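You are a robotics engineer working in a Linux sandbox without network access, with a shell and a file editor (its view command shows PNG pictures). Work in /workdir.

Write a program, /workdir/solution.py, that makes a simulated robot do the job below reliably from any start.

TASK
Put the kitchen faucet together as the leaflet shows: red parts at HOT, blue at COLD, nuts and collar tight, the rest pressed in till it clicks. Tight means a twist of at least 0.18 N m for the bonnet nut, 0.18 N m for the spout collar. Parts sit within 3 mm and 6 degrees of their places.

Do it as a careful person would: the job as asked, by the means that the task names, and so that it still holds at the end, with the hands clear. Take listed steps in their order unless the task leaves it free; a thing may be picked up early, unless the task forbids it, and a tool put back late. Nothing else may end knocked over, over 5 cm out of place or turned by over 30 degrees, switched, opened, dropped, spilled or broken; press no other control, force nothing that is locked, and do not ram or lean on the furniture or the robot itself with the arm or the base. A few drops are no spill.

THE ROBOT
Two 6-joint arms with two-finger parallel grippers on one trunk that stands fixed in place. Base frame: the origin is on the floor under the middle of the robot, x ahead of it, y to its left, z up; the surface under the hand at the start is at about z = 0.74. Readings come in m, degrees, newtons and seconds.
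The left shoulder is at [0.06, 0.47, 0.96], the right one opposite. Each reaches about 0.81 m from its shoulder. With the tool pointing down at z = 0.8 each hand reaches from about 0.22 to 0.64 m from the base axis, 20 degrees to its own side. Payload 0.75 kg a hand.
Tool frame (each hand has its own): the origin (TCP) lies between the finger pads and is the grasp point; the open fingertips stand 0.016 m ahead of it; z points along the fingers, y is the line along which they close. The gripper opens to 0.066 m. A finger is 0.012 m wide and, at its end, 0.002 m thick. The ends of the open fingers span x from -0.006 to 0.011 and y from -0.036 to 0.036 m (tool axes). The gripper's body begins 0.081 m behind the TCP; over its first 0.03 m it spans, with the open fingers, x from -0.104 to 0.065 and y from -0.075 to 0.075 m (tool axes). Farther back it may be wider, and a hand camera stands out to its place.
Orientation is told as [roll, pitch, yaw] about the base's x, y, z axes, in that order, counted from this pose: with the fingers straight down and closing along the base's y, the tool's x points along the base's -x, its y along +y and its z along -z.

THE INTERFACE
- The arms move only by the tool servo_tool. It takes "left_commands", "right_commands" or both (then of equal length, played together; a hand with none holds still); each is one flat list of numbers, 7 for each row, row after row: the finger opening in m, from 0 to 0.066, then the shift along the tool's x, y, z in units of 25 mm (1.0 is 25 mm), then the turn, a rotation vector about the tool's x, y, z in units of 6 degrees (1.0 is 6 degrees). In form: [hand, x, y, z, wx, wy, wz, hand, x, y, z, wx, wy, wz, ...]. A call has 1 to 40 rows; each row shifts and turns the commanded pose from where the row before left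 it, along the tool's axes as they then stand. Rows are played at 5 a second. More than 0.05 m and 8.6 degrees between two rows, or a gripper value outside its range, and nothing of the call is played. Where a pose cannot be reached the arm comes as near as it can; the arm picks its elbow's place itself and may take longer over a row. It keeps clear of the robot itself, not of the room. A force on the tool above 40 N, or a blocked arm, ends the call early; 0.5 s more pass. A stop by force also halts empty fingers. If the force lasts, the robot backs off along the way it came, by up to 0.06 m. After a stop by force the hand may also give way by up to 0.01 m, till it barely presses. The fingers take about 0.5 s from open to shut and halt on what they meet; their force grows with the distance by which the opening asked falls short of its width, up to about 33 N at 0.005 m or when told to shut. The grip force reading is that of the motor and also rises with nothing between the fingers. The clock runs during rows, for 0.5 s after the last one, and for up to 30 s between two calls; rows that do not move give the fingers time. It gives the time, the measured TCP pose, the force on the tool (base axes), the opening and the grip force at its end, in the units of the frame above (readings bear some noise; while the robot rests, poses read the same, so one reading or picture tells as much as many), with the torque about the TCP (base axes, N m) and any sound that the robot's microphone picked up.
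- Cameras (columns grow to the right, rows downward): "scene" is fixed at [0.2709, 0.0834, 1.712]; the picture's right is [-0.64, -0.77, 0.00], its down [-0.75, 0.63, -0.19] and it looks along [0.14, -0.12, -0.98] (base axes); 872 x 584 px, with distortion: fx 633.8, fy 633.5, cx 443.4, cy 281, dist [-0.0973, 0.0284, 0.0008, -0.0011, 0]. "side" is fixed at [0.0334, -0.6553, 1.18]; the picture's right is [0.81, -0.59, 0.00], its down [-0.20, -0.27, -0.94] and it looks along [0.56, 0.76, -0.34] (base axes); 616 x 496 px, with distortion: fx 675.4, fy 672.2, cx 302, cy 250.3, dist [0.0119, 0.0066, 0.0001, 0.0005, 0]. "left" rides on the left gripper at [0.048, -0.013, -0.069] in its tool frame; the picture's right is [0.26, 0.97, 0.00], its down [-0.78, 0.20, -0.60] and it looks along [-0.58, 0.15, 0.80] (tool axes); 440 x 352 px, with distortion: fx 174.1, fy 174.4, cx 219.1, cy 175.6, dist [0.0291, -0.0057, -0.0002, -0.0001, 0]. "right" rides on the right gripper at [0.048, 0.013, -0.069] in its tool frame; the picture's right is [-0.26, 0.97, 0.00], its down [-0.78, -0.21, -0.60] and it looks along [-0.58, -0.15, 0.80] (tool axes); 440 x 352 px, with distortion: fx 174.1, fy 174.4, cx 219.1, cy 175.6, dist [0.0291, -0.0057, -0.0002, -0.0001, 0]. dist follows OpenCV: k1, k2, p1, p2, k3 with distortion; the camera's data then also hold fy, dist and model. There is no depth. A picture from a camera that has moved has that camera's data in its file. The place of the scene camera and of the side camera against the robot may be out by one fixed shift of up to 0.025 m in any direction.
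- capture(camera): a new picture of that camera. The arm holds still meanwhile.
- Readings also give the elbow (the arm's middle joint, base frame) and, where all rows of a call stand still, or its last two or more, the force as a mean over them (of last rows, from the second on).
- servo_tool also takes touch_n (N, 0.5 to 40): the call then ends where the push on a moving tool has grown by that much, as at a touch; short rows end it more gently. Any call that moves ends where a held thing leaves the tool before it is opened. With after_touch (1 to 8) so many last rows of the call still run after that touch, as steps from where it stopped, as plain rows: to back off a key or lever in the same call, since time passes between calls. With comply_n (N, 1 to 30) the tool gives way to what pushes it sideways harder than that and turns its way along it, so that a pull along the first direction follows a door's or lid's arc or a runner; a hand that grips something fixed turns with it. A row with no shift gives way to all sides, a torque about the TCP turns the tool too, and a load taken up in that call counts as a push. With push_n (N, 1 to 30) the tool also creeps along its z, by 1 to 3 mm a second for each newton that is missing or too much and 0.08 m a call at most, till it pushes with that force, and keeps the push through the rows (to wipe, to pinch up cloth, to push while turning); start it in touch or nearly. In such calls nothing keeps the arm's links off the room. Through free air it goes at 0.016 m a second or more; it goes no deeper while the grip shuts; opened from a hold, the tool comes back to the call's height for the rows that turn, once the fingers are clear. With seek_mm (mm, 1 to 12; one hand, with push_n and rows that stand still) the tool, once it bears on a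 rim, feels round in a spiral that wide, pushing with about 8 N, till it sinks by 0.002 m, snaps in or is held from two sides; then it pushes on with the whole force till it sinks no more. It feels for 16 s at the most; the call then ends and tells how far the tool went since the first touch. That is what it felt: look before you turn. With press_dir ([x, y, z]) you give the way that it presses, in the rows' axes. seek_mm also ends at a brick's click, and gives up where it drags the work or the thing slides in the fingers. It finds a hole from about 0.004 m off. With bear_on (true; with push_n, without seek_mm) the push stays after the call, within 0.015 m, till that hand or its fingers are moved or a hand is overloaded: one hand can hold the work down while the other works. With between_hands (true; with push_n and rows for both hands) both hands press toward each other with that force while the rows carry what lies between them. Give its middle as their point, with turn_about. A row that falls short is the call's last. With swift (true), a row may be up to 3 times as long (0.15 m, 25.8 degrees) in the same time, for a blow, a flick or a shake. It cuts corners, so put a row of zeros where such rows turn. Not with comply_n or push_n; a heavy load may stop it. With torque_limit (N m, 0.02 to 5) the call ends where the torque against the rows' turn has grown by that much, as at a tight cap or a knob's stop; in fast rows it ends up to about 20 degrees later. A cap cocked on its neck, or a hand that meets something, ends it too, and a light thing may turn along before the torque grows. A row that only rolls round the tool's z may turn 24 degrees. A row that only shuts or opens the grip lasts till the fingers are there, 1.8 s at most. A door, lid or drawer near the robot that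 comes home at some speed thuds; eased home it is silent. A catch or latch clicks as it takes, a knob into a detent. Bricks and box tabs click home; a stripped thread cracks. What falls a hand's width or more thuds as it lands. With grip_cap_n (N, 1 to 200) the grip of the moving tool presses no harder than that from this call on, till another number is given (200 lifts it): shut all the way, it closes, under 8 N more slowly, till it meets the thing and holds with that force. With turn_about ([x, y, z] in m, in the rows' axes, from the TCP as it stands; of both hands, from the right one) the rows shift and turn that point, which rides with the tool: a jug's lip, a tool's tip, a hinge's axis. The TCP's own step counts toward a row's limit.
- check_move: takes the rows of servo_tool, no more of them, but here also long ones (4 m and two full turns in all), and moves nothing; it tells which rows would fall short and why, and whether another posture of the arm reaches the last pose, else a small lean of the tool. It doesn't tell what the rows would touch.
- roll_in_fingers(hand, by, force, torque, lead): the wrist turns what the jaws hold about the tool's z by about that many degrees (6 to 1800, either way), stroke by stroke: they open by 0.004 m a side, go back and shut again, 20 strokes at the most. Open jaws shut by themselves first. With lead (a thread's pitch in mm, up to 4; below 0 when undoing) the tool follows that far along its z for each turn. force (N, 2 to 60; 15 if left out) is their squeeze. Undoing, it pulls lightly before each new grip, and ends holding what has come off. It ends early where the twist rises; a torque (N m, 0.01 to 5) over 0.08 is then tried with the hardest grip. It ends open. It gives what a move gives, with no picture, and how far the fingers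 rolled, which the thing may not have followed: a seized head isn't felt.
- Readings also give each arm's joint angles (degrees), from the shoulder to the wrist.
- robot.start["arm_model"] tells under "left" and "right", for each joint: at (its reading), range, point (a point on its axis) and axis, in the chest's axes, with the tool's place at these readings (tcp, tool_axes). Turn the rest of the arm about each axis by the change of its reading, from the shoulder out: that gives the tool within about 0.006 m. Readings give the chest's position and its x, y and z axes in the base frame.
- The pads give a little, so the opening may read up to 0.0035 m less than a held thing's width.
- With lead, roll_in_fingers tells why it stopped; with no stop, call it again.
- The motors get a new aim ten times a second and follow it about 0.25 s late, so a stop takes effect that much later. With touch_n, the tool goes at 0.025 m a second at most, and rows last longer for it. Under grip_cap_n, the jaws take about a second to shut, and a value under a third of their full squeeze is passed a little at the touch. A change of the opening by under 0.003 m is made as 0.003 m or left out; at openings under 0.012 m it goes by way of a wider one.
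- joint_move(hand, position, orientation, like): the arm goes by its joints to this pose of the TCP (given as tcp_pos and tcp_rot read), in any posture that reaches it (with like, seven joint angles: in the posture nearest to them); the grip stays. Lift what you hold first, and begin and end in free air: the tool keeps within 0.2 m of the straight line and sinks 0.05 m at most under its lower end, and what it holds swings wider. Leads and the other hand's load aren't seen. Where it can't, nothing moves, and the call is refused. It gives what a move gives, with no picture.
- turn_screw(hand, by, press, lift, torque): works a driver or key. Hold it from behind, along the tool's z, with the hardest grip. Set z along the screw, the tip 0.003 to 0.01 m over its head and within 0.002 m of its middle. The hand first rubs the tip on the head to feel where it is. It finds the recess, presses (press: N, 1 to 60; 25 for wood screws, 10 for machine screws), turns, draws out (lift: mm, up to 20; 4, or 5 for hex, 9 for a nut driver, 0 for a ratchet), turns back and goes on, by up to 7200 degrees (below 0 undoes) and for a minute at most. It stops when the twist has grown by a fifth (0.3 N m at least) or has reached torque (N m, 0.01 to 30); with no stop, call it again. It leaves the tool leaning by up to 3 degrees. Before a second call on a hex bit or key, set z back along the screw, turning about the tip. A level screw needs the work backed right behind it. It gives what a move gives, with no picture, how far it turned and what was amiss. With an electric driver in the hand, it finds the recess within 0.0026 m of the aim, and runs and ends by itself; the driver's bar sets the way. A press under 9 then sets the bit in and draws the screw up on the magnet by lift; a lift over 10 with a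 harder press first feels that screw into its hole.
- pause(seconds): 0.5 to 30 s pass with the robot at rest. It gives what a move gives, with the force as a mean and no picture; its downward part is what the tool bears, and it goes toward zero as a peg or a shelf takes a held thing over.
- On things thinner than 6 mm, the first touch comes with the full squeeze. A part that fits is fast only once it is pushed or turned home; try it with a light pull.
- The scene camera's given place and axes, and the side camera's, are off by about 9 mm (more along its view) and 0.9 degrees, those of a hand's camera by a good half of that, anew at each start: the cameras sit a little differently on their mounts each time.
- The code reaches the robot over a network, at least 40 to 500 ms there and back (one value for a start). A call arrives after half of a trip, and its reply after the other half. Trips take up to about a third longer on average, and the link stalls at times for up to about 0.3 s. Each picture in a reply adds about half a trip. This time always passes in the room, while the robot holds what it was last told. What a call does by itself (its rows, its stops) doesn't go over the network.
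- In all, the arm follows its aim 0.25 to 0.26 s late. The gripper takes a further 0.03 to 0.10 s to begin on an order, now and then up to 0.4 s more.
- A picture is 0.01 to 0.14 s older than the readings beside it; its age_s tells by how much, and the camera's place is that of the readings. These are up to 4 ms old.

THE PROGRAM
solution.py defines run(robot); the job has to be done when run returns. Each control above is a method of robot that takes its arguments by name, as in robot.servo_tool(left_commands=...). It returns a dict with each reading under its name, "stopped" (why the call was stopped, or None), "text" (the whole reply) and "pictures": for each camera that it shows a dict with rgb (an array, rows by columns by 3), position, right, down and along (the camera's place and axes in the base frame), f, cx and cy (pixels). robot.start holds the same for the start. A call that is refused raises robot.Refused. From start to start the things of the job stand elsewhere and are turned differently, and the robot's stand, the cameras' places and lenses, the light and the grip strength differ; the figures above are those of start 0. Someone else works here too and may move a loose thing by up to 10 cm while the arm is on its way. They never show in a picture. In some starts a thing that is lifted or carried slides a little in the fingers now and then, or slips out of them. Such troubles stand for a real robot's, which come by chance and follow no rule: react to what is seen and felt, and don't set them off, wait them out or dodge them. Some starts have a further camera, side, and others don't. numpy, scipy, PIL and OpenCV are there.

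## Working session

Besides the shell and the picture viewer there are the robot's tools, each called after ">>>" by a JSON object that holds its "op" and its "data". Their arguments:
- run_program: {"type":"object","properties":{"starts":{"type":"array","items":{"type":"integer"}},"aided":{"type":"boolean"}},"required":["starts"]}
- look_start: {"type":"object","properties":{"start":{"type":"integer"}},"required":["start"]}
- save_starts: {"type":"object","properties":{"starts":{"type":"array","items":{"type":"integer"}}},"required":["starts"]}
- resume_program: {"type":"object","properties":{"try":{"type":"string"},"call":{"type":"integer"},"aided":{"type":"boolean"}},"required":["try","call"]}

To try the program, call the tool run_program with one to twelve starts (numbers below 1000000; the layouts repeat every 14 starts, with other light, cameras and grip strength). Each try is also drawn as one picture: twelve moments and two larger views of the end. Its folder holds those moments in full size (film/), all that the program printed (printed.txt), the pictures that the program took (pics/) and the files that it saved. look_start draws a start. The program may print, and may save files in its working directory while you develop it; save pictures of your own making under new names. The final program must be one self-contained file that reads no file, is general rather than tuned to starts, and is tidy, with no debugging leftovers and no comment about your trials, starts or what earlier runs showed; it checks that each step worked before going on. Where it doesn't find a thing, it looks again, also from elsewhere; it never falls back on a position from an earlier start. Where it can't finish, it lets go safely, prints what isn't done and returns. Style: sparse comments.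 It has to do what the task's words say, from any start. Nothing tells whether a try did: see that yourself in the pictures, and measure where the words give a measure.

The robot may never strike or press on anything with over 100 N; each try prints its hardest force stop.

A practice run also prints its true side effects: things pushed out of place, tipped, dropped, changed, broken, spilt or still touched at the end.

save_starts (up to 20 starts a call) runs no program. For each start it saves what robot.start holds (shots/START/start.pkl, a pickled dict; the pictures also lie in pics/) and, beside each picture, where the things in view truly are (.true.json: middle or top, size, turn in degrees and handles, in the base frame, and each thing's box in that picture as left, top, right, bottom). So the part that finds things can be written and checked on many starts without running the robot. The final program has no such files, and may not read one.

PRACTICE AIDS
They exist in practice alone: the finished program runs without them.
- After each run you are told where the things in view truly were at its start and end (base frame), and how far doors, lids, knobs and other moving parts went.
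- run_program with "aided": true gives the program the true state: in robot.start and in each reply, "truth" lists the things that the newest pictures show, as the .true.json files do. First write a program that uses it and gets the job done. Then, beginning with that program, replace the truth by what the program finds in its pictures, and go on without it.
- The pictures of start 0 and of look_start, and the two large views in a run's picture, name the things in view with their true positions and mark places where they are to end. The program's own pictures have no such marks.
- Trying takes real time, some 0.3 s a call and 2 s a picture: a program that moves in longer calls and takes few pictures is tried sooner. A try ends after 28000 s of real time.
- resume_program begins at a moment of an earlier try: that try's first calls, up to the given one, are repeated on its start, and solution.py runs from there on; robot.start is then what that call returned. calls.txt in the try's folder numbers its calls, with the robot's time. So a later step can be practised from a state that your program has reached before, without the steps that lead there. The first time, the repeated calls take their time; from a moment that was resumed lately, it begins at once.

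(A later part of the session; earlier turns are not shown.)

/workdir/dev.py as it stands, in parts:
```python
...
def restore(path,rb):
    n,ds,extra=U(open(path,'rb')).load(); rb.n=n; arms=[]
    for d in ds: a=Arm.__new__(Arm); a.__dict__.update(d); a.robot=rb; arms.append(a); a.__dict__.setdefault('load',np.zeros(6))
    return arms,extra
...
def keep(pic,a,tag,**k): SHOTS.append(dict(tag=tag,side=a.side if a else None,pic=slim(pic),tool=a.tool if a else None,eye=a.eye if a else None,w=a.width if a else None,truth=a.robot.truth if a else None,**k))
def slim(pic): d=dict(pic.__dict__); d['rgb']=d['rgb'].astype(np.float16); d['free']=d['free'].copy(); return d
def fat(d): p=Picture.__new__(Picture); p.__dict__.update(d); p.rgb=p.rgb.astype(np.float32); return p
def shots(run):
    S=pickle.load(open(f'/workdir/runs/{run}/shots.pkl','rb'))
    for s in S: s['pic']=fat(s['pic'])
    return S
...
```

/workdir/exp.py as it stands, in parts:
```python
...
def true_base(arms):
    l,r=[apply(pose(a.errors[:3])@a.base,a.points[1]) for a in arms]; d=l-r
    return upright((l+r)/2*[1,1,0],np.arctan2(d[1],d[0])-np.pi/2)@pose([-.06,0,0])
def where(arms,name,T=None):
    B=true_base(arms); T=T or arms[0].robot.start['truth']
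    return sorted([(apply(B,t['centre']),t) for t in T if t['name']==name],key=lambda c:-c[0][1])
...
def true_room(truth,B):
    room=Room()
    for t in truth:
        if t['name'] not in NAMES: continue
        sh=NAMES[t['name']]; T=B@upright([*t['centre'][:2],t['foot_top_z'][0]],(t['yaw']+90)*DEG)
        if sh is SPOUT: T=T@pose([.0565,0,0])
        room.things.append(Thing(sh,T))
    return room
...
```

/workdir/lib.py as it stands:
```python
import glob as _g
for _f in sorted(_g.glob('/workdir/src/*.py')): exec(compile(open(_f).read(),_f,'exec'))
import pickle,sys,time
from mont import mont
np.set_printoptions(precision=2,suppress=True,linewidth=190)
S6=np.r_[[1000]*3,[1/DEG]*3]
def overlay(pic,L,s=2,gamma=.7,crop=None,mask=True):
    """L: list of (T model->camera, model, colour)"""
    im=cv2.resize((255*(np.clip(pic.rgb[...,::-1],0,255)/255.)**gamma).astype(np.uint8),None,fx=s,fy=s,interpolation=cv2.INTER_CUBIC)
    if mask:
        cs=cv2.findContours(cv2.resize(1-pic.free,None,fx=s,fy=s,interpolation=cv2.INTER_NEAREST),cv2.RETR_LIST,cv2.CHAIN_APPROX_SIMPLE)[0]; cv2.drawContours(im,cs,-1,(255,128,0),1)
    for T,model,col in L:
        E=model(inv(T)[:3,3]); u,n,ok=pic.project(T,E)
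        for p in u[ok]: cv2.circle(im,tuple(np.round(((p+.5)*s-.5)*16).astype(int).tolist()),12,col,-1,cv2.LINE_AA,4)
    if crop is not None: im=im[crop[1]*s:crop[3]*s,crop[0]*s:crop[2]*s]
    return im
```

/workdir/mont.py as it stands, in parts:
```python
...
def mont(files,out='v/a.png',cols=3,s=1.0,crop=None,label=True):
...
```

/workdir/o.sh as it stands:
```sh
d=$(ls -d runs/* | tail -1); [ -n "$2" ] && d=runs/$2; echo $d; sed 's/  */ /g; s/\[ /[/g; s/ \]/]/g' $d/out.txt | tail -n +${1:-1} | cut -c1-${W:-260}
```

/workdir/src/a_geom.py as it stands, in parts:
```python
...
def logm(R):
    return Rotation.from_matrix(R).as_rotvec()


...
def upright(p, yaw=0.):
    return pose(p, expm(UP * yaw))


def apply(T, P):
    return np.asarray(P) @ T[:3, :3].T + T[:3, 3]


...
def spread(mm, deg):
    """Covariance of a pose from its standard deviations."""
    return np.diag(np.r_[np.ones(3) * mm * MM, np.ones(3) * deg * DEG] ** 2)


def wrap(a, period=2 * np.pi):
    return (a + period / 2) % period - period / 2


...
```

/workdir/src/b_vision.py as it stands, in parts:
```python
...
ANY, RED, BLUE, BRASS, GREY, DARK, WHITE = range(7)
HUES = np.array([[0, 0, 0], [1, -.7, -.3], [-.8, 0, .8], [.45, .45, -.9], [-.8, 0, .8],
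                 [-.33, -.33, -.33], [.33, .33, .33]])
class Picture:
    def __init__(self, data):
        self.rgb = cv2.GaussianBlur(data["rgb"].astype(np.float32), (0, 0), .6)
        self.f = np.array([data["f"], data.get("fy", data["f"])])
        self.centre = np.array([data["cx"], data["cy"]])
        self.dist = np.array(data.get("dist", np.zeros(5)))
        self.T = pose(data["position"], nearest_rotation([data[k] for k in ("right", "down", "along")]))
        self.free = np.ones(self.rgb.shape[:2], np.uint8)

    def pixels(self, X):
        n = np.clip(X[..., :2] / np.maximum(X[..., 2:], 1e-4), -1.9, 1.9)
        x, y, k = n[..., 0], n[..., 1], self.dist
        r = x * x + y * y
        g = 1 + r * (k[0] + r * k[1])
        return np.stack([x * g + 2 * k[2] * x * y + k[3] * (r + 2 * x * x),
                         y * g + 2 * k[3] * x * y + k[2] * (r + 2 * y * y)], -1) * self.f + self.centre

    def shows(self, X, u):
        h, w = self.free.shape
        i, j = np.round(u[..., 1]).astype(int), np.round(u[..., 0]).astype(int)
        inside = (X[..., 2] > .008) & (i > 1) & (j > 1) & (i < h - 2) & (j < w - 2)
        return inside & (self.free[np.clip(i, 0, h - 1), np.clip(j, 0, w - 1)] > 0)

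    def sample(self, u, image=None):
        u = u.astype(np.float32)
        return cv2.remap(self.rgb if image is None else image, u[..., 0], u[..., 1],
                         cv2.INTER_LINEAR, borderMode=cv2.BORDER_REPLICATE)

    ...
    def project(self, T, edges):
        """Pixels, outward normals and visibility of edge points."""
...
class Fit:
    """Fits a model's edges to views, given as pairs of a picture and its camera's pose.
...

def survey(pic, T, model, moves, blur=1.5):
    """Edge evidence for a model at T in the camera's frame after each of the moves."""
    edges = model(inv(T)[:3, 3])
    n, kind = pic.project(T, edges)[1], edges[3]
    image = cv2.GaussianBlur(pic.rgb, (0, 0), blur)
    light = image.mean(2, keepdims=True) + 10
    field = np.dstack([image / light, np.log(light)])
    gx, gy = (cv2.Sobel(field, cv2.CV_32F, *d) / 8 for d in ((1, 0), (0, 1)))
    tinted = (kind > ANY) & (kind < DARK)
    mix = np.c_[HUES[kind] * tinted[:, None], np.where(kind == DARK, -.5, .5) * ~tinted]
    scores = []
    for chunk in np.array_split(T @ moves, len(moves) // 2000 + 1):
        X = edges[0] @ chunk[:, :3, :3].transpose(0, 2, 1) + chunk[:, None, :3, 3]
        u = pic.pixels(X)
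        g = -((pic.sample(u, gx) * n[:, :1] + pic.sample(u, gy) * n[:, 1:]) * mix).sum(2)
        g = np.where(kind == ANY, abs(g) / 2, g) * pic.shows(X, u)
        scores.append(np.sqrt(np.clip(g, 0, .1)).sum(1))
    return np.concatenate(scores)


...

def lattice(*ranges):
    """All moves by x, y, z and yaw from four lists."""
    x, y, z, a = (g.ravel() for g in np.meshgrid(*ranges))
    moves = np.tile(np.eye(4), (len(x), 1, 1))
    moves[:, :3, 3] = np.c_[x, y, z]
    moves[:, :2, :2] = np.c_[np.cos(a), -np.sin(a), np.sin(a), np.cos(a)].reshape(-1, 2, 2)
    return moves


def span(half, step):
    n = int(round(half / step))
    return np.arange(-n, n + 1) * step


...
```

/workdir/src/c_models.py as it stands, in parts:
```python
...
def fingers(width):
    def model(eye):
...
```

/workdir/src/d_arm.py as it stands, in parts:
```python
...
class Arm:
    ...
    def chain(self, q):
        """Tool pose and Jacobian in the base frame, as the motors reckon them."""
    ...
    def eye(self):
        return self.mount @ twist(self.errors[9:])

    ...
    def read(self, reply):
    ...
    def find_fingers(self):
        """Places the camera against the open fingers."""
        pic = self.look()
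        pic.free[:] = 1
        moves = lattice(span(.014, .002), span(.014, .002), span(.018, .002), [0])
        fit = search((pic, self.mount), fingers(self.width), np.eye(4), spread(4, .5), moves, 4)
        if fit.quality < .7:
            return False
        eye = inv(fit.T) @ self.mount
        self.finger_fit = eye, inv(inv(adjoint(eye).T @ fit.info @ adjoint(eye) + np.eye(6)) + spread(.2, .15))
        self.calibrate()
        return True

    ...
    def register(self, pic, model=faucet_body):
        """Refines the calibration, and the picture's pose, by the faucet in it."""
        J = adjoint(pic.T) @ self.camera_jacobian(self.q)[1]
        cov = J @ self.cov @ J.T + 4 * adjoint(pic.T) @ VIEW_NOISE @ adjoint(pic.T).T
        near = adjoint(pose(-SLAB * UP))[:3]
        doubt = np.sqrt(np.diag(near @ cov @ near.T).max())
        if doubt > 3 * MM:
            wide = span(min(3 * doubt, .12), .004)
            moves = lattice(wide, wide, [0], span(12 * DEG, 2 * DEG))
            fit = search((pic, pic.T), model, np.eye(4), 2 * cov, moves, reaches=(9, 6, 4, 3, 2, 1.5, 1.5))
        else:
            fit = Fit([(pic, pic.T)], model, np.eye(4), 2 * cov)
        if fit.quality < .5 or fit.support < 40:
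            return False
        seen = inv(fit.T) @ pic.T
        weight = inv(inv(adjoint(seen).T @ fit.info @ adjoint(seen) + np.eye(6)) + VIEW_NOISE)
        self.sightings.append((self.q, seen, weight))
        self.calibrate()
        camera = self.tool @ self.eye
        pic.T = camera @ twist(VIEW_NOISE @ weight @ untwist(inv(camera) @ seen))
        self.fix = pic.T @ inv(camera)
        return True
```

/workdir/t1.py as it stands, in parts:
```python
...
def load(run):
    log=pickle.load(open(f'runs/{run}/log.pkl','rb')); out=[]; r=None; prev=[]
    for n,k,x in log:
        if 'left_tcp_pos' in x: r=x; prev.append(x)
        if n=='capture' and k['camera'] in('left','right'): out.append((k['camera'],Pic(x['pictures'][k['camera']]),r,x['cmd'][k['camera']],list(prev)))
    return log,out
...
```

View /workdir/v/a.png

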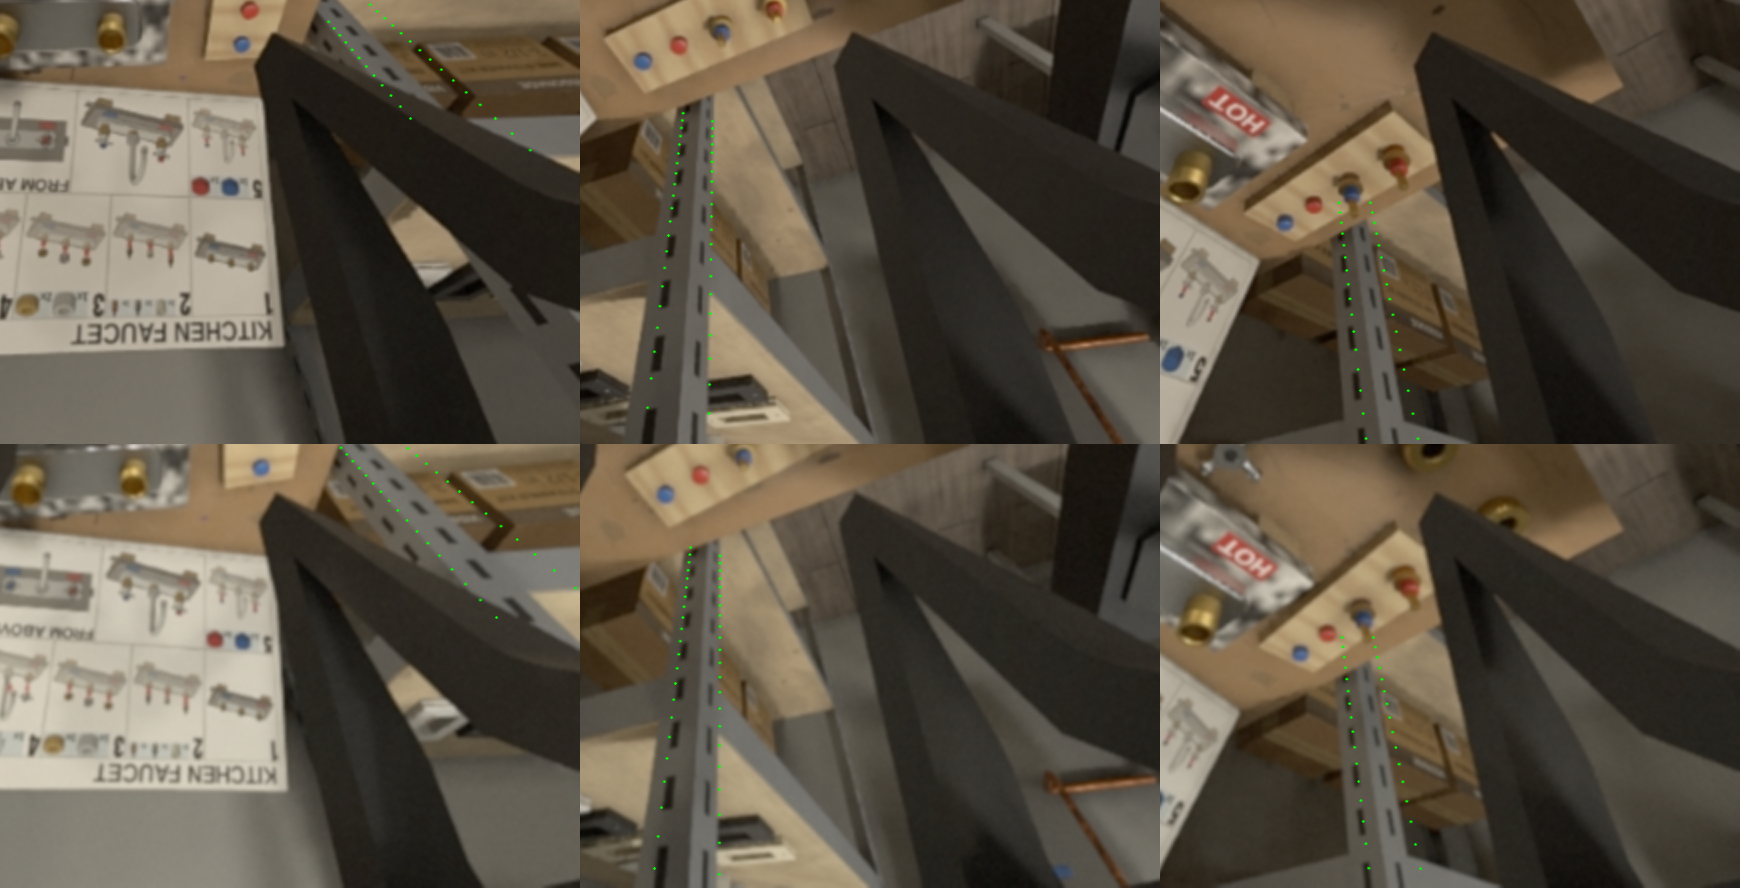

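```bash
cd /workdir && rm -f v/*.png && cat > t35.py <<'E'
from exp import *
def top(S,z=.74,res=.0015,x=(-.35,.5),y=(-.65,.55)):
    xs=np.arange(x[1],x[0],-res); ys=np.arange(y[1],y[0],-res); P=np.stack([*np.meshgrid(xs,ys,indexing='ij'),np.full((len(xs),len(ys)),z)],-1); L=[]
    for s in S:
        p=s['pic']; X=apply(inv(p.T),P); u=p.pixels(X); im=p.sample(u); ok=p.shows(X,u); im[~ok]=np.nan; L.append(im)
    return np.nan_to_num(np.nanmedian(L,0))
import warnings; warnings.simplefilter('ignore')
L=[]
for r in('022_start28','022_start33'):
    im=top(shots(r))[...,::-1].clip(0,255).astype(np.uint8).copy()
    for x in np.arange(-.3,.5,.1):
        for y in np.arange(-.6,.55,.1): cv2.circle(im,(int((.55-y)/.0015),int((.5-x)/.0015)),2,(0,255,0) if abs(x*y)>1e-6 else (0,0,255),-1)
    L.append(im)
mont(L,cols=2)
E
python3 t35.py
```

```text
(no output)
```

View /workdir/v/a.png

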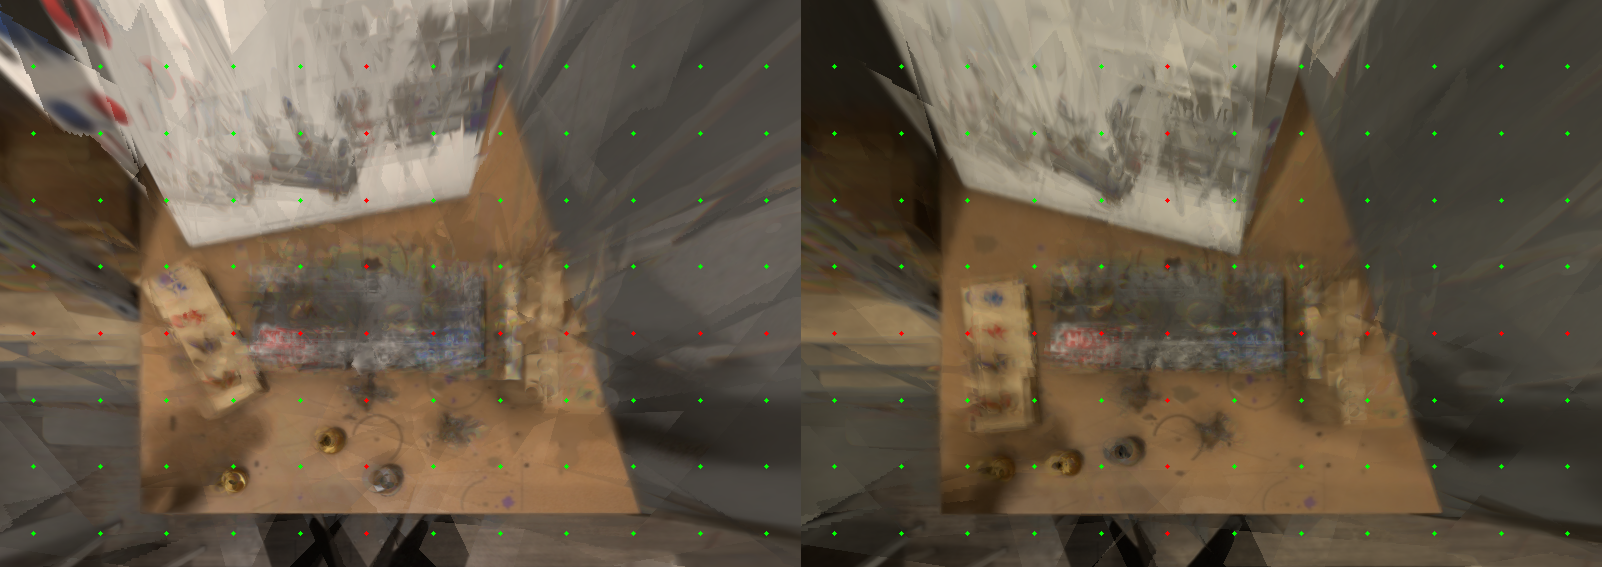

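```bash
cd /workdir && rm -f v/*.png && sed -i 's/im=top(shots(r))/im=top(shots(r),0,.003,(-.7,1.),(-1.3,1.1))/; s/np.arange(-.3,.5,.1)/np.arange(-.6,1,.2)/; s/np.arange(-.6,.55,.1)/np.arange(-1.2,1.1,.2)/; s/(.55-y)\/.0015/(1.1-y)\/.003/; s/(.5-x)\/.0015/(1-x)\/.003/' t35.py && python3 t35.py
```

```text
(no output)
```

View /workdir/v/a.png

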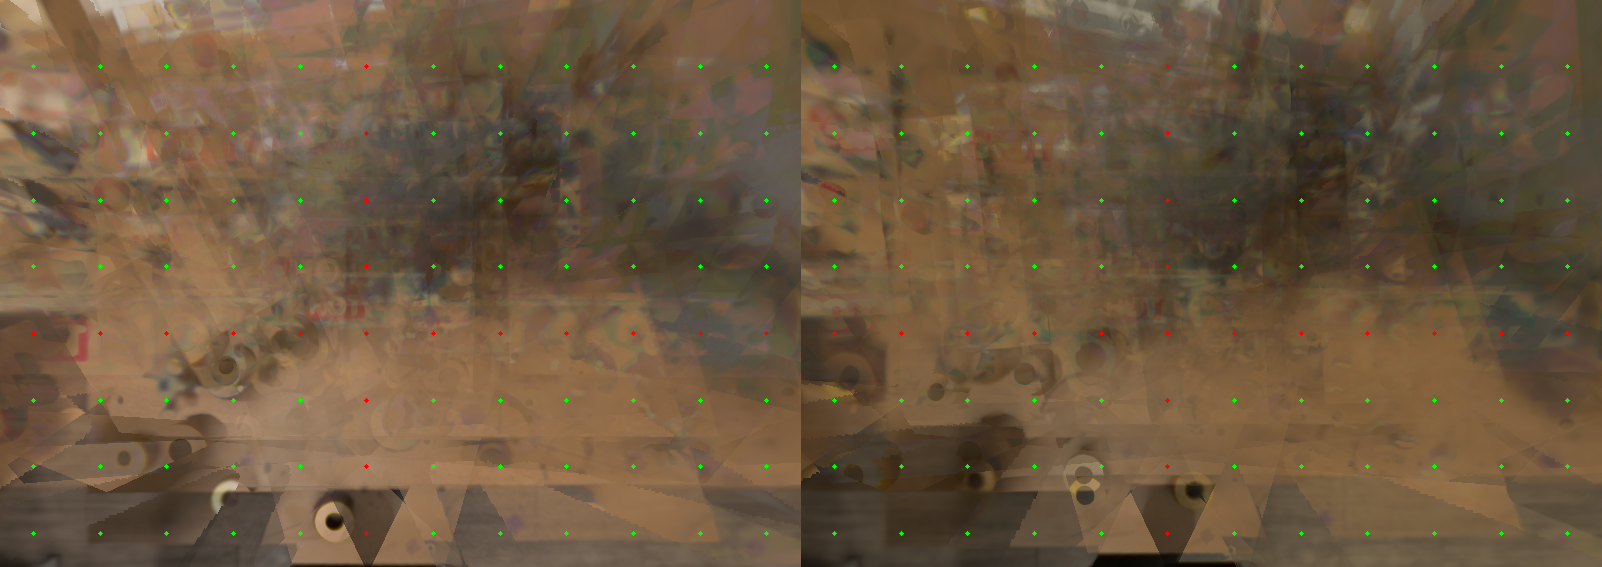

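```bash
cd /workdir && cat > t36.py <<'E'
from exp import *
class R: pass
rows=[]
for n in (28,29,30,31,33,34):
    arms,ex=restore(f'runs/022_start{n}/ck_cal.pkl',R())
    for side,q,aim,rub in ex['F']:
        a=arms[side=='right']; T,J=a.chain(q); 
        # lever arms of tool, wrist, elbow about each joint for unit down force
        g=lambda p:-(J[:3]+np.cross(J[3:].T,p-T[:3,3]).T)[2]
        rows.append((n,side=='right',q,np.degrees(q-aim),rub,g(apply(T,[-.02,0,-.13]))))
for j in range(6):
    y=np.array([r[3][j] for r in rows]); rub=np.array([r[4][j] for r in rows]); g=np.array([r[5][j] for r in rows]); id_=np.array([r[0]*2+r[1] for r in rows])
    for name,A in dict(c=np.c_[1+0*g,-rub],g=np.c_[1+0*g,-rub,g],gg=np.c_[1+0*g,-rub,g,-rub*abs(g)],g0=np.c_[g,-rub*abs(g)]).items():
        c=np.linalg.lstsq(A,y,rcond=None)[0]; e=y-A@c; print(j,name,c,'rms',e.std().round(2),end=' | ')
    print(); print('    g',g.min().round(2),g.max().round(2),'per arm',np.array([np.linalg.lstsq(np.c_[1+0*g,-rub][id_==i],y[id_==i],rcond=None)[0] for i in np.unique(id_)]).T)
E
python3 t36.py
```

```text
0 c [-0.01  0.28] rms 0.11 | 0 g [-0.01  0.28  0.  ] rms 0.11 | 0 gg [-0.01  0.28  0.    0.  ] rms 0.11 | 0 g0 [0. 0.] rms 0.3 | 
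    g -0.0 -0.0 per arm [[-0.06 -0.05  0.08 -0.05 -0.01  0.05 -0.   -0.03  0.02 -0.04 -0.04 -0.  ]
 [ 0.25  0.25  0.29  0.21  0.24  0.33  0.32  0.28  0.25  0.32  0.31  0.33]]
1 c [1.19 0.7 ] rms 0.26 | 1 g [-0.45  0.73  3.22] rms 0.17 | 1 gg [-0.37  0.08  3.09  1.26] rms 0.16 | 1 g0 [2.37 1.42] rms 0.16 | 
    g 0.39 0.59 per arm [[1.14 1.19 1.18 1.26 1.12 1.12 1.21 1.22 1.23 1.19 1.22 1.14]
 [0.74 0.81 0.61 0.65 0.72 0.69 0.73 0.68 0.69 0.67 0.67 0.77]]
2 c [0.57 0.43] rms 0.24 | 2 g [0.09 0.43 1.51] rms 0.24 | 2 gg [0.08 0.2  1.54 0.76] rms 0.24 | 2 g0 [1.81 1.38] rms 0.24 | 
    g 0.29 0.35 per arm [[0.65 0.62 0.61 0.51 0.46 0.68 0.47 0.55 0.46 0.6  0.59 0.68]
 [0.4  0.53 0.46 0.39 0.48 0.52 0.32 0.44 0.49 0.37 0.39 0.36]]
3 c [0.   0.09] rms 0.14 | 3 g [-0.    0.09  1.45] rms 0.14 | 3 gg [-0.    0.08  1.41  1.08] rms 0.14 | 3 g0 [1.38 6.31] rms 0.14 | 
    g -0.02 0.02 per arm [[ 0.05 -0.   -0.06 -0.01 -0.01 -0.01 -0.06  0.1  -0.04  0.03  0.    0.06]
 [ 0.1   0.07  0.11  0.07  0.11  0.08  0.09  0.12  0.07  0.08  0.1   0.08]]
4 c [0.05 0.08] rms 0.22 | 4 g [-0.03  0.06  3.67] rms 0.21 | 4 gg [-0.04  0.05  3.69  0.6 ] rms 0.21 | 4 g0 [2.56 2.04] rms 0.22 | 
    g -0.0 0.05 per arm [[ 0.08 -0.02 -0.06 -0.03  0.25 -0.05  0.13  0.08  0.12  0.04  0.02  0.05]
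 [ 0.12  0.06  0.03  0.15  0.14  0.03  0.06  0.08  0.08  0.08  0.05  0.16]]
5 c [-0.01  0.31] rms 0.17 | 5 g [-0.01  0.31 -4.6 ] rms 0.17 | 5 gg [ -0.01   0.38  -4.62 -92.1 ] rms 0.16 | 5 g0 [ -5.93 246.93] rms 0.26 | 
    g -0.0 0.0 per arm [[-0.07  0.02  0.05 -0.    0.    0.05 -0.   -0.02 -0.04 -0.08 -0.04 -0.02]
 [ 0.28  0.26  0.26  0.31  0.24  0.27  0.38  0.46  0.33  0.25  0.36  0.28]]
```

```bash
cd /workdir && python3 - <<'E'
import re
s=open('src/b_vision.py').read()
s=s.replace('''        self.free = np.ones(self.rgb.shape[:2], np.uint8)

''','''        self.free = np.ones(self.rgb.shape[:2], np.uint8)

    def slopes(self, blur):
        """Gradients of the tint and of the brightness, along the columns and the rows."""
        known = self.__dict__.setdefault("known", {})
        if blur not in known:
            image = cv2.GaussianBlur(self.rgb, (0, 0), blur)
            light = image.mean(2, keepdims=True) + 10
            known[blur] = [cv2.Sobel(np.dstack([image / light, np.log(light)]), cv2.CV_32F, *d) / 8 for d in ((1, 0), (0, 1))]
        return known[blur]

''')
a=s.index('def survey('); b=s.index('def lattice(')
s=s[:a]+'''def survey(pic, T, model, moves, blur, most):
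    """Edge evidence for a model at T in the camera's frame after each of the moves."""
    edges = model(inv(T)[:3, 3])
    edges = [e[::len(e) // most + 1] for e in edges]
    n, kind = pic.project(T, edges)[1], edges[3]
    tinted = (kind > ANY) & (kind < DARK)
    mix = np.c_[HUES[kind] * tinted[:, None], np.where(kind == DARK, -.5, .5) * ~tinted]
    scores = []
    for chunk in np.array_split(T @ moves, len(moves) // 2000 + 1):
        X = (edges[0] @ chunk[:, :3, :3].transpose(0, 2, 1) + chunk[:, None, :3, 3]).astype(np.float32)
        u = pic.pixels(X)
        g = -sum(np.einsum("mnc,nc->mn", pic.sample(u, slope), mix * n[:, [i]]) for i, slope in enumerate(pic.slopes(blur)))
        g = np.where(kind == ANY, abs(g) / 2, g)
        scores.append(((np.sqrt(np.clip(g, 0, .1)) - .05) * pic.shows(X, u)).mean(1))
    return np.concatenate(scores)


def peaks(poses, scores, count, apart):
    """The best of the poses, each some way off the others."""
    scores = scores.copy()
    for _ in range(min(count, len(scores))):
        best = poses[scores.argmax()]
        yield best
        scores[(abs(poses - best)[:, :3] / [20 * apart, 20 * apart, 20 * apart, apart]).max((1, 2)) < 1] = -np.inf


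def search(views, model, T, cov, moves, tries=3, blur=1., reaches=(3, 2, 1.5, 1.5)):
    """The best fit among the most promising of the moves."""
    scores = sum(survey(pic, inv(camera) @ T, model, moves, blur, 400) for pic, camera in views)
    fits = [Fit(views, model, T @ move, cov, reaches) for move in peaks(moves, scores, tries, 3 * MM)]
    return max(fits, key=lambda f: f.support * f.quality)


def scan(pics, model, low, high, z, yaws, count):
    """Likely poses of an upright model in a rectangle, by all the pictures that show it."""
    poses, scores, tile = [], [], .064
    shifts = lattice(*[np.arange(-.03, .031, .004)] * 2, [0], [0])
    for x, y in itertools.product(*(np.arange(a + tile / 2, b + tile / 2, tile) for a, b in zip(low, high))):
        near = []
        for pic in pics:
            X = apply(inv(pic.T), shifts[::51, :3, 3] + [x, y, z])
            if (pic.shows(X, pic.pixels(X)) & (norm(X, axis=1) < .5)).any():
                near.append(pic)
        for yaw in yaws if near else []:
            T, moves = upright([x, y, z], yaw), upright([0, 0, 0], -yaw) @ shifts @ upright([0, 0, 0], yaw)
            poses.append(T @ moves)
            scores.append(sum(survey(pic, inv(pic.T) @ T, model, moves, 1.5, 48) for pic in near) / np.sqrt(len(near) + 1))
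    return list(peaks(np.concatenate(poses), np.concatenate(scores), count, .02)) if poses else []


'''+s[b:]
open('src/b_vision.py','w').write(s)
s=open('src/d_arm.py').read()
s=s.replace("search((pic, self.mount), fingers(self.width), np.eye(4), spread(4, .5), moves, 4)","search([(pic, self.mount)], fingers(self.width), np.eye(4), spread(4, .5), moves, 4, 1.5, (6, 4, 3, 2, 1.5, 1.5))")
s=s.replace("search((pic, pic.T), model, np.eye(4), 2 * cov, moves, reaches=(9, 6, 4, 3, 2, 1.5, 1.5))","search([(pic, pic.T)], model, np.eye(4), 2 * cov, moves, 5, 1.5, (9, 6, 4, 3, 2, 1.5, 1.5))")
open('src/d_arm.py','w').write(s)
s=open('dev.py').read()
s=s.replace("def slim(pic): d=dict(pic.__dict__);","def slim(pic): d=dict(pic.__dict__); d.pop('known',0);")
open('dev.py','w').write(s)
E
cat > t37.py <<'E'
from exp import *
class R: pass
for n in map(int,sys.argv[1:]):
    run=_g.glob(f'runs/02[23]_start{n}')[0][5:] if 0 else __import__('glob').glob(f'runs/02[23]_start{n}')[0][5:]
    arms,ex=restore(f'runs/{run}/ck_cal.pkl',R()); S=[s for s in shots(run) if s['ok']]; pics=[s['pic'] for s in S]
    tru={}
    for s in S:
        for t in s['truth']: tru[t['name'],tuple(np.round(t['centre'],2))]=t
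    room=true_room(tru.values(),true_base(arms))
    for sh,low,high,z,yaws,k in [(NUT,(-.26,-.33),(-.04,.33),TABLE,[0],4),(COLLAR,(-.26,-.33),(-.04,.33),TABLE,[0],4),(HANDLE,(-.26,-.33),(-.04,.33),TABLE,np.arange(6)*15*DEG,4),
        (RED_CARTRIDGE,(-.2,.15),(.12,.33),.744,[0],3),(BLUE_CARTRIDGE,(-.2,.15),(.12,.33),.744,[0],3),(RED_BUTTON,(-.2,.15),(.12,.33),.753,[0],3),(BLUE_BUTTON,(-.2,.15),(.12,.33),.753,[0],3),
        (BUSHING,(-.2,-.35),(.12,-.16),.764,[0],3),(SPOUT,(-.1,-.33),(.15,-.15),.742,span(30*DEG,6*DEG),3)]:
        t=time.process_time(); C=scan(pics,sh,low,high,z,yaws,k); t1=time.process_time()-t; out=''
        for T in C:
            f=Fit([(p,p.T) for p in pics if norm(p.T[:3,3]-T[:3,3])<.45],sh,T,spread([3,3,.3],[.3,.3,8 if sh.period else .01]))
            th=min(room.things,key=lambda t:norm((t.p-f.T[:3,3])[:2])+(t.shape in(SPOUT_BOARD,CARTRIDGE_BOARD))); d=norm((th.p-f.T[:3,3])[:2])*1000
            out+=f" | {'OK' if th.shape is sh and d<15 else th.shape.name[:9] if d<25 else '--'} {f.quality:.2f} {f.support:.0f}"
            if th.shape is sh and sh.period and d<15: out+=f" y{np.degrees(wrap(logm((inv(th.T)@f.T)[:3,:3])[2],sh.period)):.1f}"
        print(n,sh.name.ljust(15),f'{t1:.1f} {time.process_time()-t-t1:.1f}',out)
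E
python3 t37.py 28 30 33
```

```text
28 bonnet nut      0.9 0.3  | OK 0.72 741 | OK 0.77 509 | red cartr 0.26 242 | blue cart 0.23 205
28 spout collar    0.7 0.3  | OK 0.72 364 | -- 0.29 250 | cross han 0.25 195 | -- 0.29 261
28 cross handle    5.4 0.5  | OK 0.52 670 y0.5 | OK 0.55 722 y1.0 | OK 0.55 729 y0.6 | -- 0.31 432
28 red cartridge   0.3 0.3  | OK 0.53 546 | red butto 0.24 205 | -- 0.16 199
28 blue cartridge  0.3 0.3  | OK 0.61 638 | blue butt 0.26 161 | -- 0.23 287
28 red button      0.2 0.2  | OK 0.51 137 | red cartr 0.21 64 | blue cart 0.11 32
28 blue button     0.2 0.1  | OK 0.66 122 | blue cart 0.24 71 | -- 0.06 9
28 spout bushing   0.2 0.2  | OK 0.76 532 | -- 0.19 167 | -- 0.18 157
28 spout           1.8 0.2  | OK 0.50 454 y0.7 | OK 0.26 242 y-29.2 | OK 0.31 271 y-10.6
30 bonnet nut      0.8 0.3  | OK 0.75 435 | OK 0.72 372 | red cartr 0.29 234 | blue cart 0.26 195
30 spout collar    0.7 0.3  | OK 0.73 448 | -- 0.37 283 | cross han 0.29 213 | -- 0.33 257
30 cross handle    5.1 0.5  | OK 0.59 748 y-0.1 | OK 0.62 452 y0.4 | -- 0.36 458 | -- 0.35 446
30 red cartridge   0.3 0.3  | OK 0.61 626 | red butto 0.26 230 | blue cart 0.20 168
30 blue cartridge  0.3 0.3  | OK 0.69 566 | blue butt 0.24 196 | -- 0.17 230
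30 red button      0.2 0.1  | OK 0.48 132 | red cartr 0.18 59 | -- 0.11 25
30 blue button     0.2 0.1  | OK 0.80 191 | blue cart 0.22 52 | -- 0.13 32
30 spout bushing   0.2 0.2  | OK 0.76 466 | -- 0.21 175 | -- 0.22 175
30 spout           1.8 0.2  | OK 0.50 502 y0.9 | -- 0.19 249 | -- 0.20 272
33 bonnet nut      0.9 0.3  | OK 0.71 539 | OK 0.63 341 | red cartr 0.25 235 | spout col 0.26 259
33 spout collar    0.7 0.3  | OK 0.70 519 | -- 0.35 301 | cross han 0.25 207 | -- 0.31 297
33 cross handle    5.6 0.5  | OK 0.54 742 y0.3 | OK 0.59 799 y1.0 | OK 0.55 747 y0.5 | -- 0.30 429
33 red cartridge   0.3 0.3  | OK 0.51 566 | red butto 0.23 215 | blue cart 0.18 178
33 blue cartridge  0.3 0.3  | OK 0.60 517 | blue butt 0.24 223 | -- 0.16 222
33 red button      0.2 0.2  | OK 0.49 137 | red cartr 0.22 72 | red cartr 0.11 34
33 blue button     0.2 0.1  | OK 0.71 198 | blue cart 0.20 51 | -- 0.00 1
33 spout bushing   0.2 0.2  | OK 0.76 409 | -- 0.18 162 | -- 0.23 205
33 spout           1.9 0.2  | OK 0.43 364 y-2.7 | OK 0.33 293 y-32.2 | -- 0.18 239
```

```bash
cd /workdir && grep -l heard runs/*/out.txt; for r in 010 011 012 013; do echo; W=170 sh o.sh 1 ${r}_start0 | grep -E "runs| F[0-9]+ |truth|heard|locate" | head -40; done
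```

```text
runs/015_start0/out.txt
runs/020_start0/out.txt
runs/021_start0/out.txt

runs/010_start0

runs/011_start0

runs/012_start0

runs/013_start0
locate cross handle 0.59 [-2.42 5.76 -0.03 -0.03 -0.01 -1.03]
locate cross handle 0.5 [0.51 0.47 0.05 -0.02 -0.03 1.89]
locate cross handle 0.66 [-0.6 -0.14 0.05 0. -0.01 2.08]
220 t371 F4 foot [-0.4 0.2 34.5] tilt [-0. 0.] F [1. -0. 7.9] M [-0.12 -0.06 0.09] w 21.1 lag [-0.6 -0.1 0.1 0.4 -0.6 1.3] 
221 t373 F8 foot [-2.1 1.6 33.9] tilt [0.4 -0.3] F [0.2 0.4 12.4] M [-0.08 -0.06 0.11] w 21.1 lag [-0.5 -0.6 -0.3 0.5 -0.2 1.3] 
222 t374 F12 foot [-2.1 1.7 33.8] tilt [0.4 -0.3] F [0.6 0.4 17.6] M [-0.14 -0.08 -0.09] w 21.1 lag [-0.5 -1.1 -0.7 0.5 -0.4 1.] 
223 t376 F17 foot [-2.6 2. 33.5] tilt [0.4 -0.4] F [-0.7 1.4 21.2] M [-0.25 -0.22 -0.04] w 21.1 lag [-0.5 -1.8 -1. 0.6 -0.7 1.] 
224 t377 F22 foot [-2.5 2. 33.4] tilt [0.4 -0.4] F [-0.1 1.2 27.1] M [-0.13 -0.09 -0.01] w 21.1 lag [-0.4 -2.5 -1.5 0.7 -0.9 0.9] 
225 t378 F27 foot [-2.4 2.3 33.1] tilt [0.5 -0.4] F [0.3 0.4 30.5] M [-0.23 -0.23 0.03] w 21.1 lag [-0.5 -3.1 -2. 0.8 -1.1 0.9] 
226 t379 F33 foot [-3.5 3.3 34.] tilt [0.5 -0.9] F [-11.7 9.5 -2.2] M [-0.07 -0.08 0.04] w 21.1 lag [-0.4 1.3 0.5 0.2 -0.1 1.3] {'stopped': 'stopped in row 3 (left hand):
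227 t381 F0 foot [0.5 0. 30.8] tilt [-0. -0.] F [-8.1 6.5 0.2] M [0.15 0.07 0.09] w 21.1 lag [-0.3 0.8 1.1 0. -0.5 1.6] 
locate spout bushing 0.49 [1.87 6.23 0.06 -0. 0.01 0.]
locate spout bushing 0.47 [0.25 -0.01 -0.02 0.02 -0.01 -0.]
locate spout bushing 0.4 [0.07 -0.74 -0.04 0.02 0.01 0.]
262 t426 F4 foot [-0.5 -0.7 -18.6] tilt [0.3 0.4] F [1.5 0.5 3.] M [0.24 -0.21 0.06] w 25.2 lag [-0.3 0.3 -0.1 -0.2 -0.5 -0.2] 
263 t427 F8 foot [-0.4 -0.6 -20.3] tilt [0.5 0.3] F [3.4 2.5 8.6] M [0.05 -0.07 0.01] w 25.2 lag [-0.3 -0.3 -0.7 -0.1 -1. -0.2] 
264 t429 F15 foot [-0.4 -0.7 -20.2] tilt [0.4 0.3] F [6.2 5.1 15.4] M [0.16 -0.11 -0.04] w 25.2 lag [-0.3 -1.5 -1.6 -0.4 -2. 0.1] 
265 t430 F22 foot [-0.5 -1. -20.2] tilt [0.5 0.3] F [6.1 5.4 17.9] M [0.32 -0.32 -0.19] w 25.2 lag [-0.4 -2.6 -2.3 0.1 -3.1 -0.2] 
266 t432 F0 foot [0.3 0.4 -20.6] tilt [0.1 0.1] F [2.4 1.5 3.] M [-0.15 0.12 0.03] w 25.2 lag [-0.2 0.8 0.1 -0.6 0.2 0.2] 
```

```bash
cd /workdir && python3 - <<'E'
import pickle,glob
for f in sorted(glob.glob('runs/0[01]*/log.pkl')+glob.glob('runs/02[01]*/log.pkl')):
    L=pickle.load(open(f,'rb'))
    h=[(l[0],l[3]['heard']) for l in L if l[3].get('heard')]
    print(f,len(L),L[0][0] if L else '',h)
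E
for r in 008 009 010 011 012; do W=150 sh o.sh 1 ${r}_start0 | head -3; done; W=170 sh o.sh 1 008_start0 | tail -40; cat runs/013_start0/printed.txt | tail -30 | cut -c1-250
```

```text
runs/008_start0
66 t102 z0 foot [1.7 0.6 0.6] tilt [-0.2 -0.1] F [2.2 -0.8 2.2] M [0.02 0.17 0.06] w 14.6 lag [-0.2 0.6 0. 0.1 0.2 0.3] 
67 t103 z-4 foot [0.7 -0.1 -2.3] tilt [-0.1 -0.2] F [4.9 -4.9 8.8] M [0.15 0.31 -0.08] w 14.6 lag [-0.1 0.6 -0.1 -0.2 0.5 -0.2] 
runs/009_start0
held 0.69 [-0.9 0. 0.3 -0. 0.2 0.] foot [4.75 0.11 22.21] sd [0.28 0.19 0.28 0.48 0.56 0.32]
159 t258 regrip foot [-0.3 -0.3 -7.1] tilt [0.4 0.1] F [-11.8 12. -0.1] M [-0.35 -0.18 -0.12] w 37.1 lag [-0.2 0.6 1.1 0.3 0.1 -0.1] 
runs/010_start0
Traceback (most recent call last):
 File "/workdir/dev.py", line 39, in run
runs/011_start0
(-0.17, -0.15, 0.9) True [0. -0.6 -0.1 -0. -0. 0.]
(-0.17, -0.24, 0.86) True [-0.1 -0.7 -0.3 -0. 0. -0.]
runs/012_start0
(-0.17, -0.3, 0.93) True [-0.4 -0.2 -0.2 -0. 0. 0.]
(-0.14, -0.33, 0.9) False [-0.4 -0.2 -0.2 -0. 0. 0.]
True
95 t148 hover foot [0.2 0.7 11.5] tilt [-0. 0.2] F [-0.5 -1.5 2.] M [0.05 0.11 0.03] w 36.7 lag [0.2 0.4 0.4 0.4 0.1 -0.3] 
CHECKPOINT nut 95
96 t150 z4 foot [0.2 1.1 2.4] tilt [0.1 0.1] F [2. -1.9 2.1] M [0.11 0.05 0.12] w 36.7 lag [-0.4 0.4 0.6 0.3 -0.1 -0.] 
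97 t151 z1 foot [0.6 0.5 -0.1] tilt [-0.1 -0.1] F [-5.6 5.1 1.5] M [-0.01 0.13 0.11] w 36.7 lag [-0.3 0.5 1. 0.1 -0. 0.3] 
98 t152 z-1 foot [-0.3 -0.3 -3.5] tilt [-0.1 0.] F [3.5 -2.1 2.] M [0.02 0.09 0.06] w 36.7 lag [-0.2 0.4 0.7 -0.1 -0.4 0.2] 
99 t153 z-3 foot [0.1 -0.3 -4.8] tilt [0.3 0.2] F [0.5 -0.8 1.4] M [-0.17 0.03 0.02] w 36.7 lag [-0.1 0.6 0.8 0.3 -0.1 -0.2] 
100 t154 z-5 foot [-0.1 -0.2 -4.7] tilt [0.3 0.2] F [2.2 -1.3 -2.8] M [-0.26 -0.23 -0.09] w 36.7 lag [-0.3 1.8 0. 0.6 0.4 -0.7] 
101 t155 z-8 foot [0.3 -0.4 -5.1] tilt [-0.3 -0.1] F [4.7 -5.3 10.2] M [0.06 0.29 -0.03] w 36.7 lag [-0.1 0.2 0.1 0. 0.4 -0.4] 
102 t156 k0 45 45.0 foot [0.1 -0.4 -5.1] tilt [-0.2 0.1] F [-1.4 1.3 8.5] M [-0. -0.15 -0.08] w 36.7 lag [0.2 -0.2 0.1 -0.7 -0.4 0.1] 
103 t158 k0 15 14.9 foot [0.3 -0.3 -5.4] tilt [-0.1 0.2] F [3.3 -3.7 9.5] M [0.05 -0. 0.13] w 36.7 lag [0.1 -0.2 0.1 -0.2 -0.5 0.1] 
104 t161 k0 -15 -15.0 foot [0.1 -0.3 -5.5] tilt [-0.3 -0.] F [-0.3 -0.5 8.] M [-0.03 0.12 0.11] w 36.7 lag [0.2 -0.2 0.1 0.2 -0.5 0.3] 
105 t163 k0 -45 -45.0 foot [0.2 -0.2 -5.8] tilt [-0.6 -0.2] F [-7. 2.9 4.6] M [-0.25 -0.14 0.12] w 36.7 lag [0.4 -0.4 0.5 0.2 -0.9 0.5] 
held 0.15 [0.2 -0.1 0.2 -0. 0.2 -0.] foot [5.77 -0.06 22.04] sd [0.37 0.36 0.46 1.19 0.94 0.34]
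111 t173 k1 45 45.1 foot [-1.2 -0.3 -10.4] tilt [0.1 0.2] F [-6.5 6.7 5.8] M [0.09 -0.24 -0.01] w 36.7 lag [0.2 -0.3 0.5 -0.4 -0.5 -0.3] 
112 t175 k1 15 15.0 foot [-1. 0.2 -10.8] tilt [0.4 0.1] F [1.2 -0.4 9.6] M [0.07 0.04 0.08] w 36.7 lag [0.1 -0.1 0.1 0. -0.1 -0.] 
113 t177 k1 -15 -15.1 foot [-0.3 0.6 -11.] tilt [0. -0.2] F [4. -4. 9.8] M [0.26 0.07 0.1] w 36.4 lag [0.2 -0.2 0.2 0.2 -0.2 0.2] 
114 t180 k1 -45 -45.2 foot [-0.1 0.9 -11.6] tilt [-0.3 -0.4] F [-5.6 3.2 8.5] M [0.09 -0.01 0.09] w 36.4 lag [0.3 -0.2 0.3 0.2 -0.4 0.2] 
held 0.19 [-0.5 0. -0.2 0. -0.5 -0.] foot [4.87 0.05 21.77] sd [0.42 0.47 0.5 1.11 0.87 0.34]
120 t189 k2 45 45.3 foot [0.6 -0.3 -13.2] tilt [0.1 0.] F [6.6 -4.4 10.8] M [0.11 0.14 0.05] w 36.7 lag [-0.3 0.2 -0.4 -0.5 0.1 0.4] 
121 t192 k2 15 15.0 foot [0.5 -0.6 -13.2] tilt [0.3 -0.] F [6.8 -6.8 10.1] M [0.21 0.18 0.14] w 36.4 lag [0. 0.3 -0.7 -0. 0.4 -0.] 
122 t194 k2 -15 -15.2 foot [0.4 -0.7 -13.5] tilt [-0.2 -0.1] F [-1.7 1.6 6.7] M [-0.09 -0.08 0.1] w 36.4 lag [0.2 0.1 -0.1 0.2 -0.3 0.2] 
123 t196 k2 -45 -45.3 foot [0.2 -0.5 -13.6] tilt [-0.5 -0.2] F [-1.6 0.8 6.2] M [-0.15 0.14 0.12] w 36.4 lag [0.3 -0.2 0.3 0.3 -0.6 0.2] 
held 0.22 [0.1 0. -0.2 -0. -0.1 0.] foot [5.58 0.08 21.75] sd [0.36 0.26 0.42 1.11 1. 0.33]
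129 t206 k3 45 45.2 foot [0. -0.4 -14.3] tilt [-0.1 0.3] F [-5. 6.3 3.9] M [-0.03 -0.21 0.05] w 36.4 lag [-0.1 -0.1 0.5 -0.5 -0.7 0.4] 
130 t208 k3 15 15.2 foot [0.1 -0.1 -14.7] tilt [0.5 -0.2] F [6.7 -7. 10.4] M [0.17 0.18 0.13] w 36.4 lag [0. 0.4 -0.7 -0.1 0.5 0.2] 
131 t210 k3 -15 -15.1 foot [0.2 -0.2 -14.7] tilt [0.2 -0.3] F [5.2 -5.2 7.4] M [0.11 0.11 0.15] w 36.4 lag [0.2 0.4 -0.6 0.2 0.4 0.2] 
132 t212 k3 -45 -45.3 foot [0. -0.1 -15.2] tilt [-0.5 -0.3] F [-4.6 1.2 5.4] M [-0.02 -0.04 0.12] w 36.4 lag [0.3 -0.2 0.5 0.2 -0.7 0.2] 
held 0.17 [0. -0. -0.2 0. -0.4 -0.] foot [5.38 0.03 21.77] sd [0.35 0.29 0.43 0.98 0.95 0.34]
138 t222 k4 45 45.0 foot [0.9 -0.5 -15.6] tilt [-0.1 0.3] F [2.7 -0.3 5.3] M [0.16 0.03 0.14] w 36.7 lag [-0.4 0.1 0.2 -0.5 -0.7 0.2] 
139 t224 k4 15 15.0 foot [1. -0.9 -16.] tilt [0.1 0.2] F [8.2 -8.1 8.5] M [0.18 0.14 0.13] w 36.4 lag [0. 0.3 -0.2 -0.1 -0.4 0.1] 
140 t227 k4 -15 -15.0 foot [0.6 -1. -16.4] tilt [-0.3 -0.2] F [5.6 -5. 6.3] M [-0.09 0.15 0.1] w 36.4 lag [0.3 0.2 -0.1 0. -0.5 0.5] 
141 t229 k4 -45 -45.5 foot [0.4 -0.9 -16.6] tilt [-0.5 -0.2] F [-2.5 0. 4.8] M [0.02 -0.18 0.1] w 36.4 lag [0.3 -0. 0.3 0.3 -0.7 0.1] 
held 0.23 [-0.1 -0. 0.1 0.1 -0.1 -0.] foot [5.41 0.02 21.98] sd [0.41 0.39 0.48 1. 0.91 0.33]
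147 t239 k5 45 44.9 foot [-1. -0.4 -16.2] tilt [0.2 0.2] F [-7.3 5.6 4.8] M [0.08 -0.17 0.06] w 36.4 lag [0.1 -0.1 0.5 -0.3 -0.6 0.] 
148 t241 k5 15 15.2 foot [-0.8 0.2 -16.6] tilt [0.6 -0.2] F [8. -6.2 9.5] M [0.33 0.1 0.08] w 36.4 lag [0.1 0.3 -0.4 -0.1 0.4 0.4] 
149 t243 k5 -15 -15.0 foot [-0.2 0.5 -16.9] tilt [0.1 -0.5] F [4.3 -4.6 9.6] M [-0.01 0.23 0.11] w 36.4 lag [0.2 0.3 -0.2 -0. 0.1 0.5] 
150 t246 k5 -45 -45.5 foot [0.2 0.7 -16.9] tilt [-0.4 -0.3] F [2.8 -4.8 8.] M [0.14 0.07 0.09] w 36.4 lag [0.2 -0.2 0.6 0.3 -0.7 -0.1] 
held 0.24 [-0. -0. 0. 0. -0.2 -0.] foot [5.39 0.01 21.93] sd [0.36 0.32 0.42 1.04 0.84 0.33]
CHECKPOINT nut2 155Traceback (most recent call last):
  File "<stdin>", line 4, in <module>
IndexError: tuple index out of range
```

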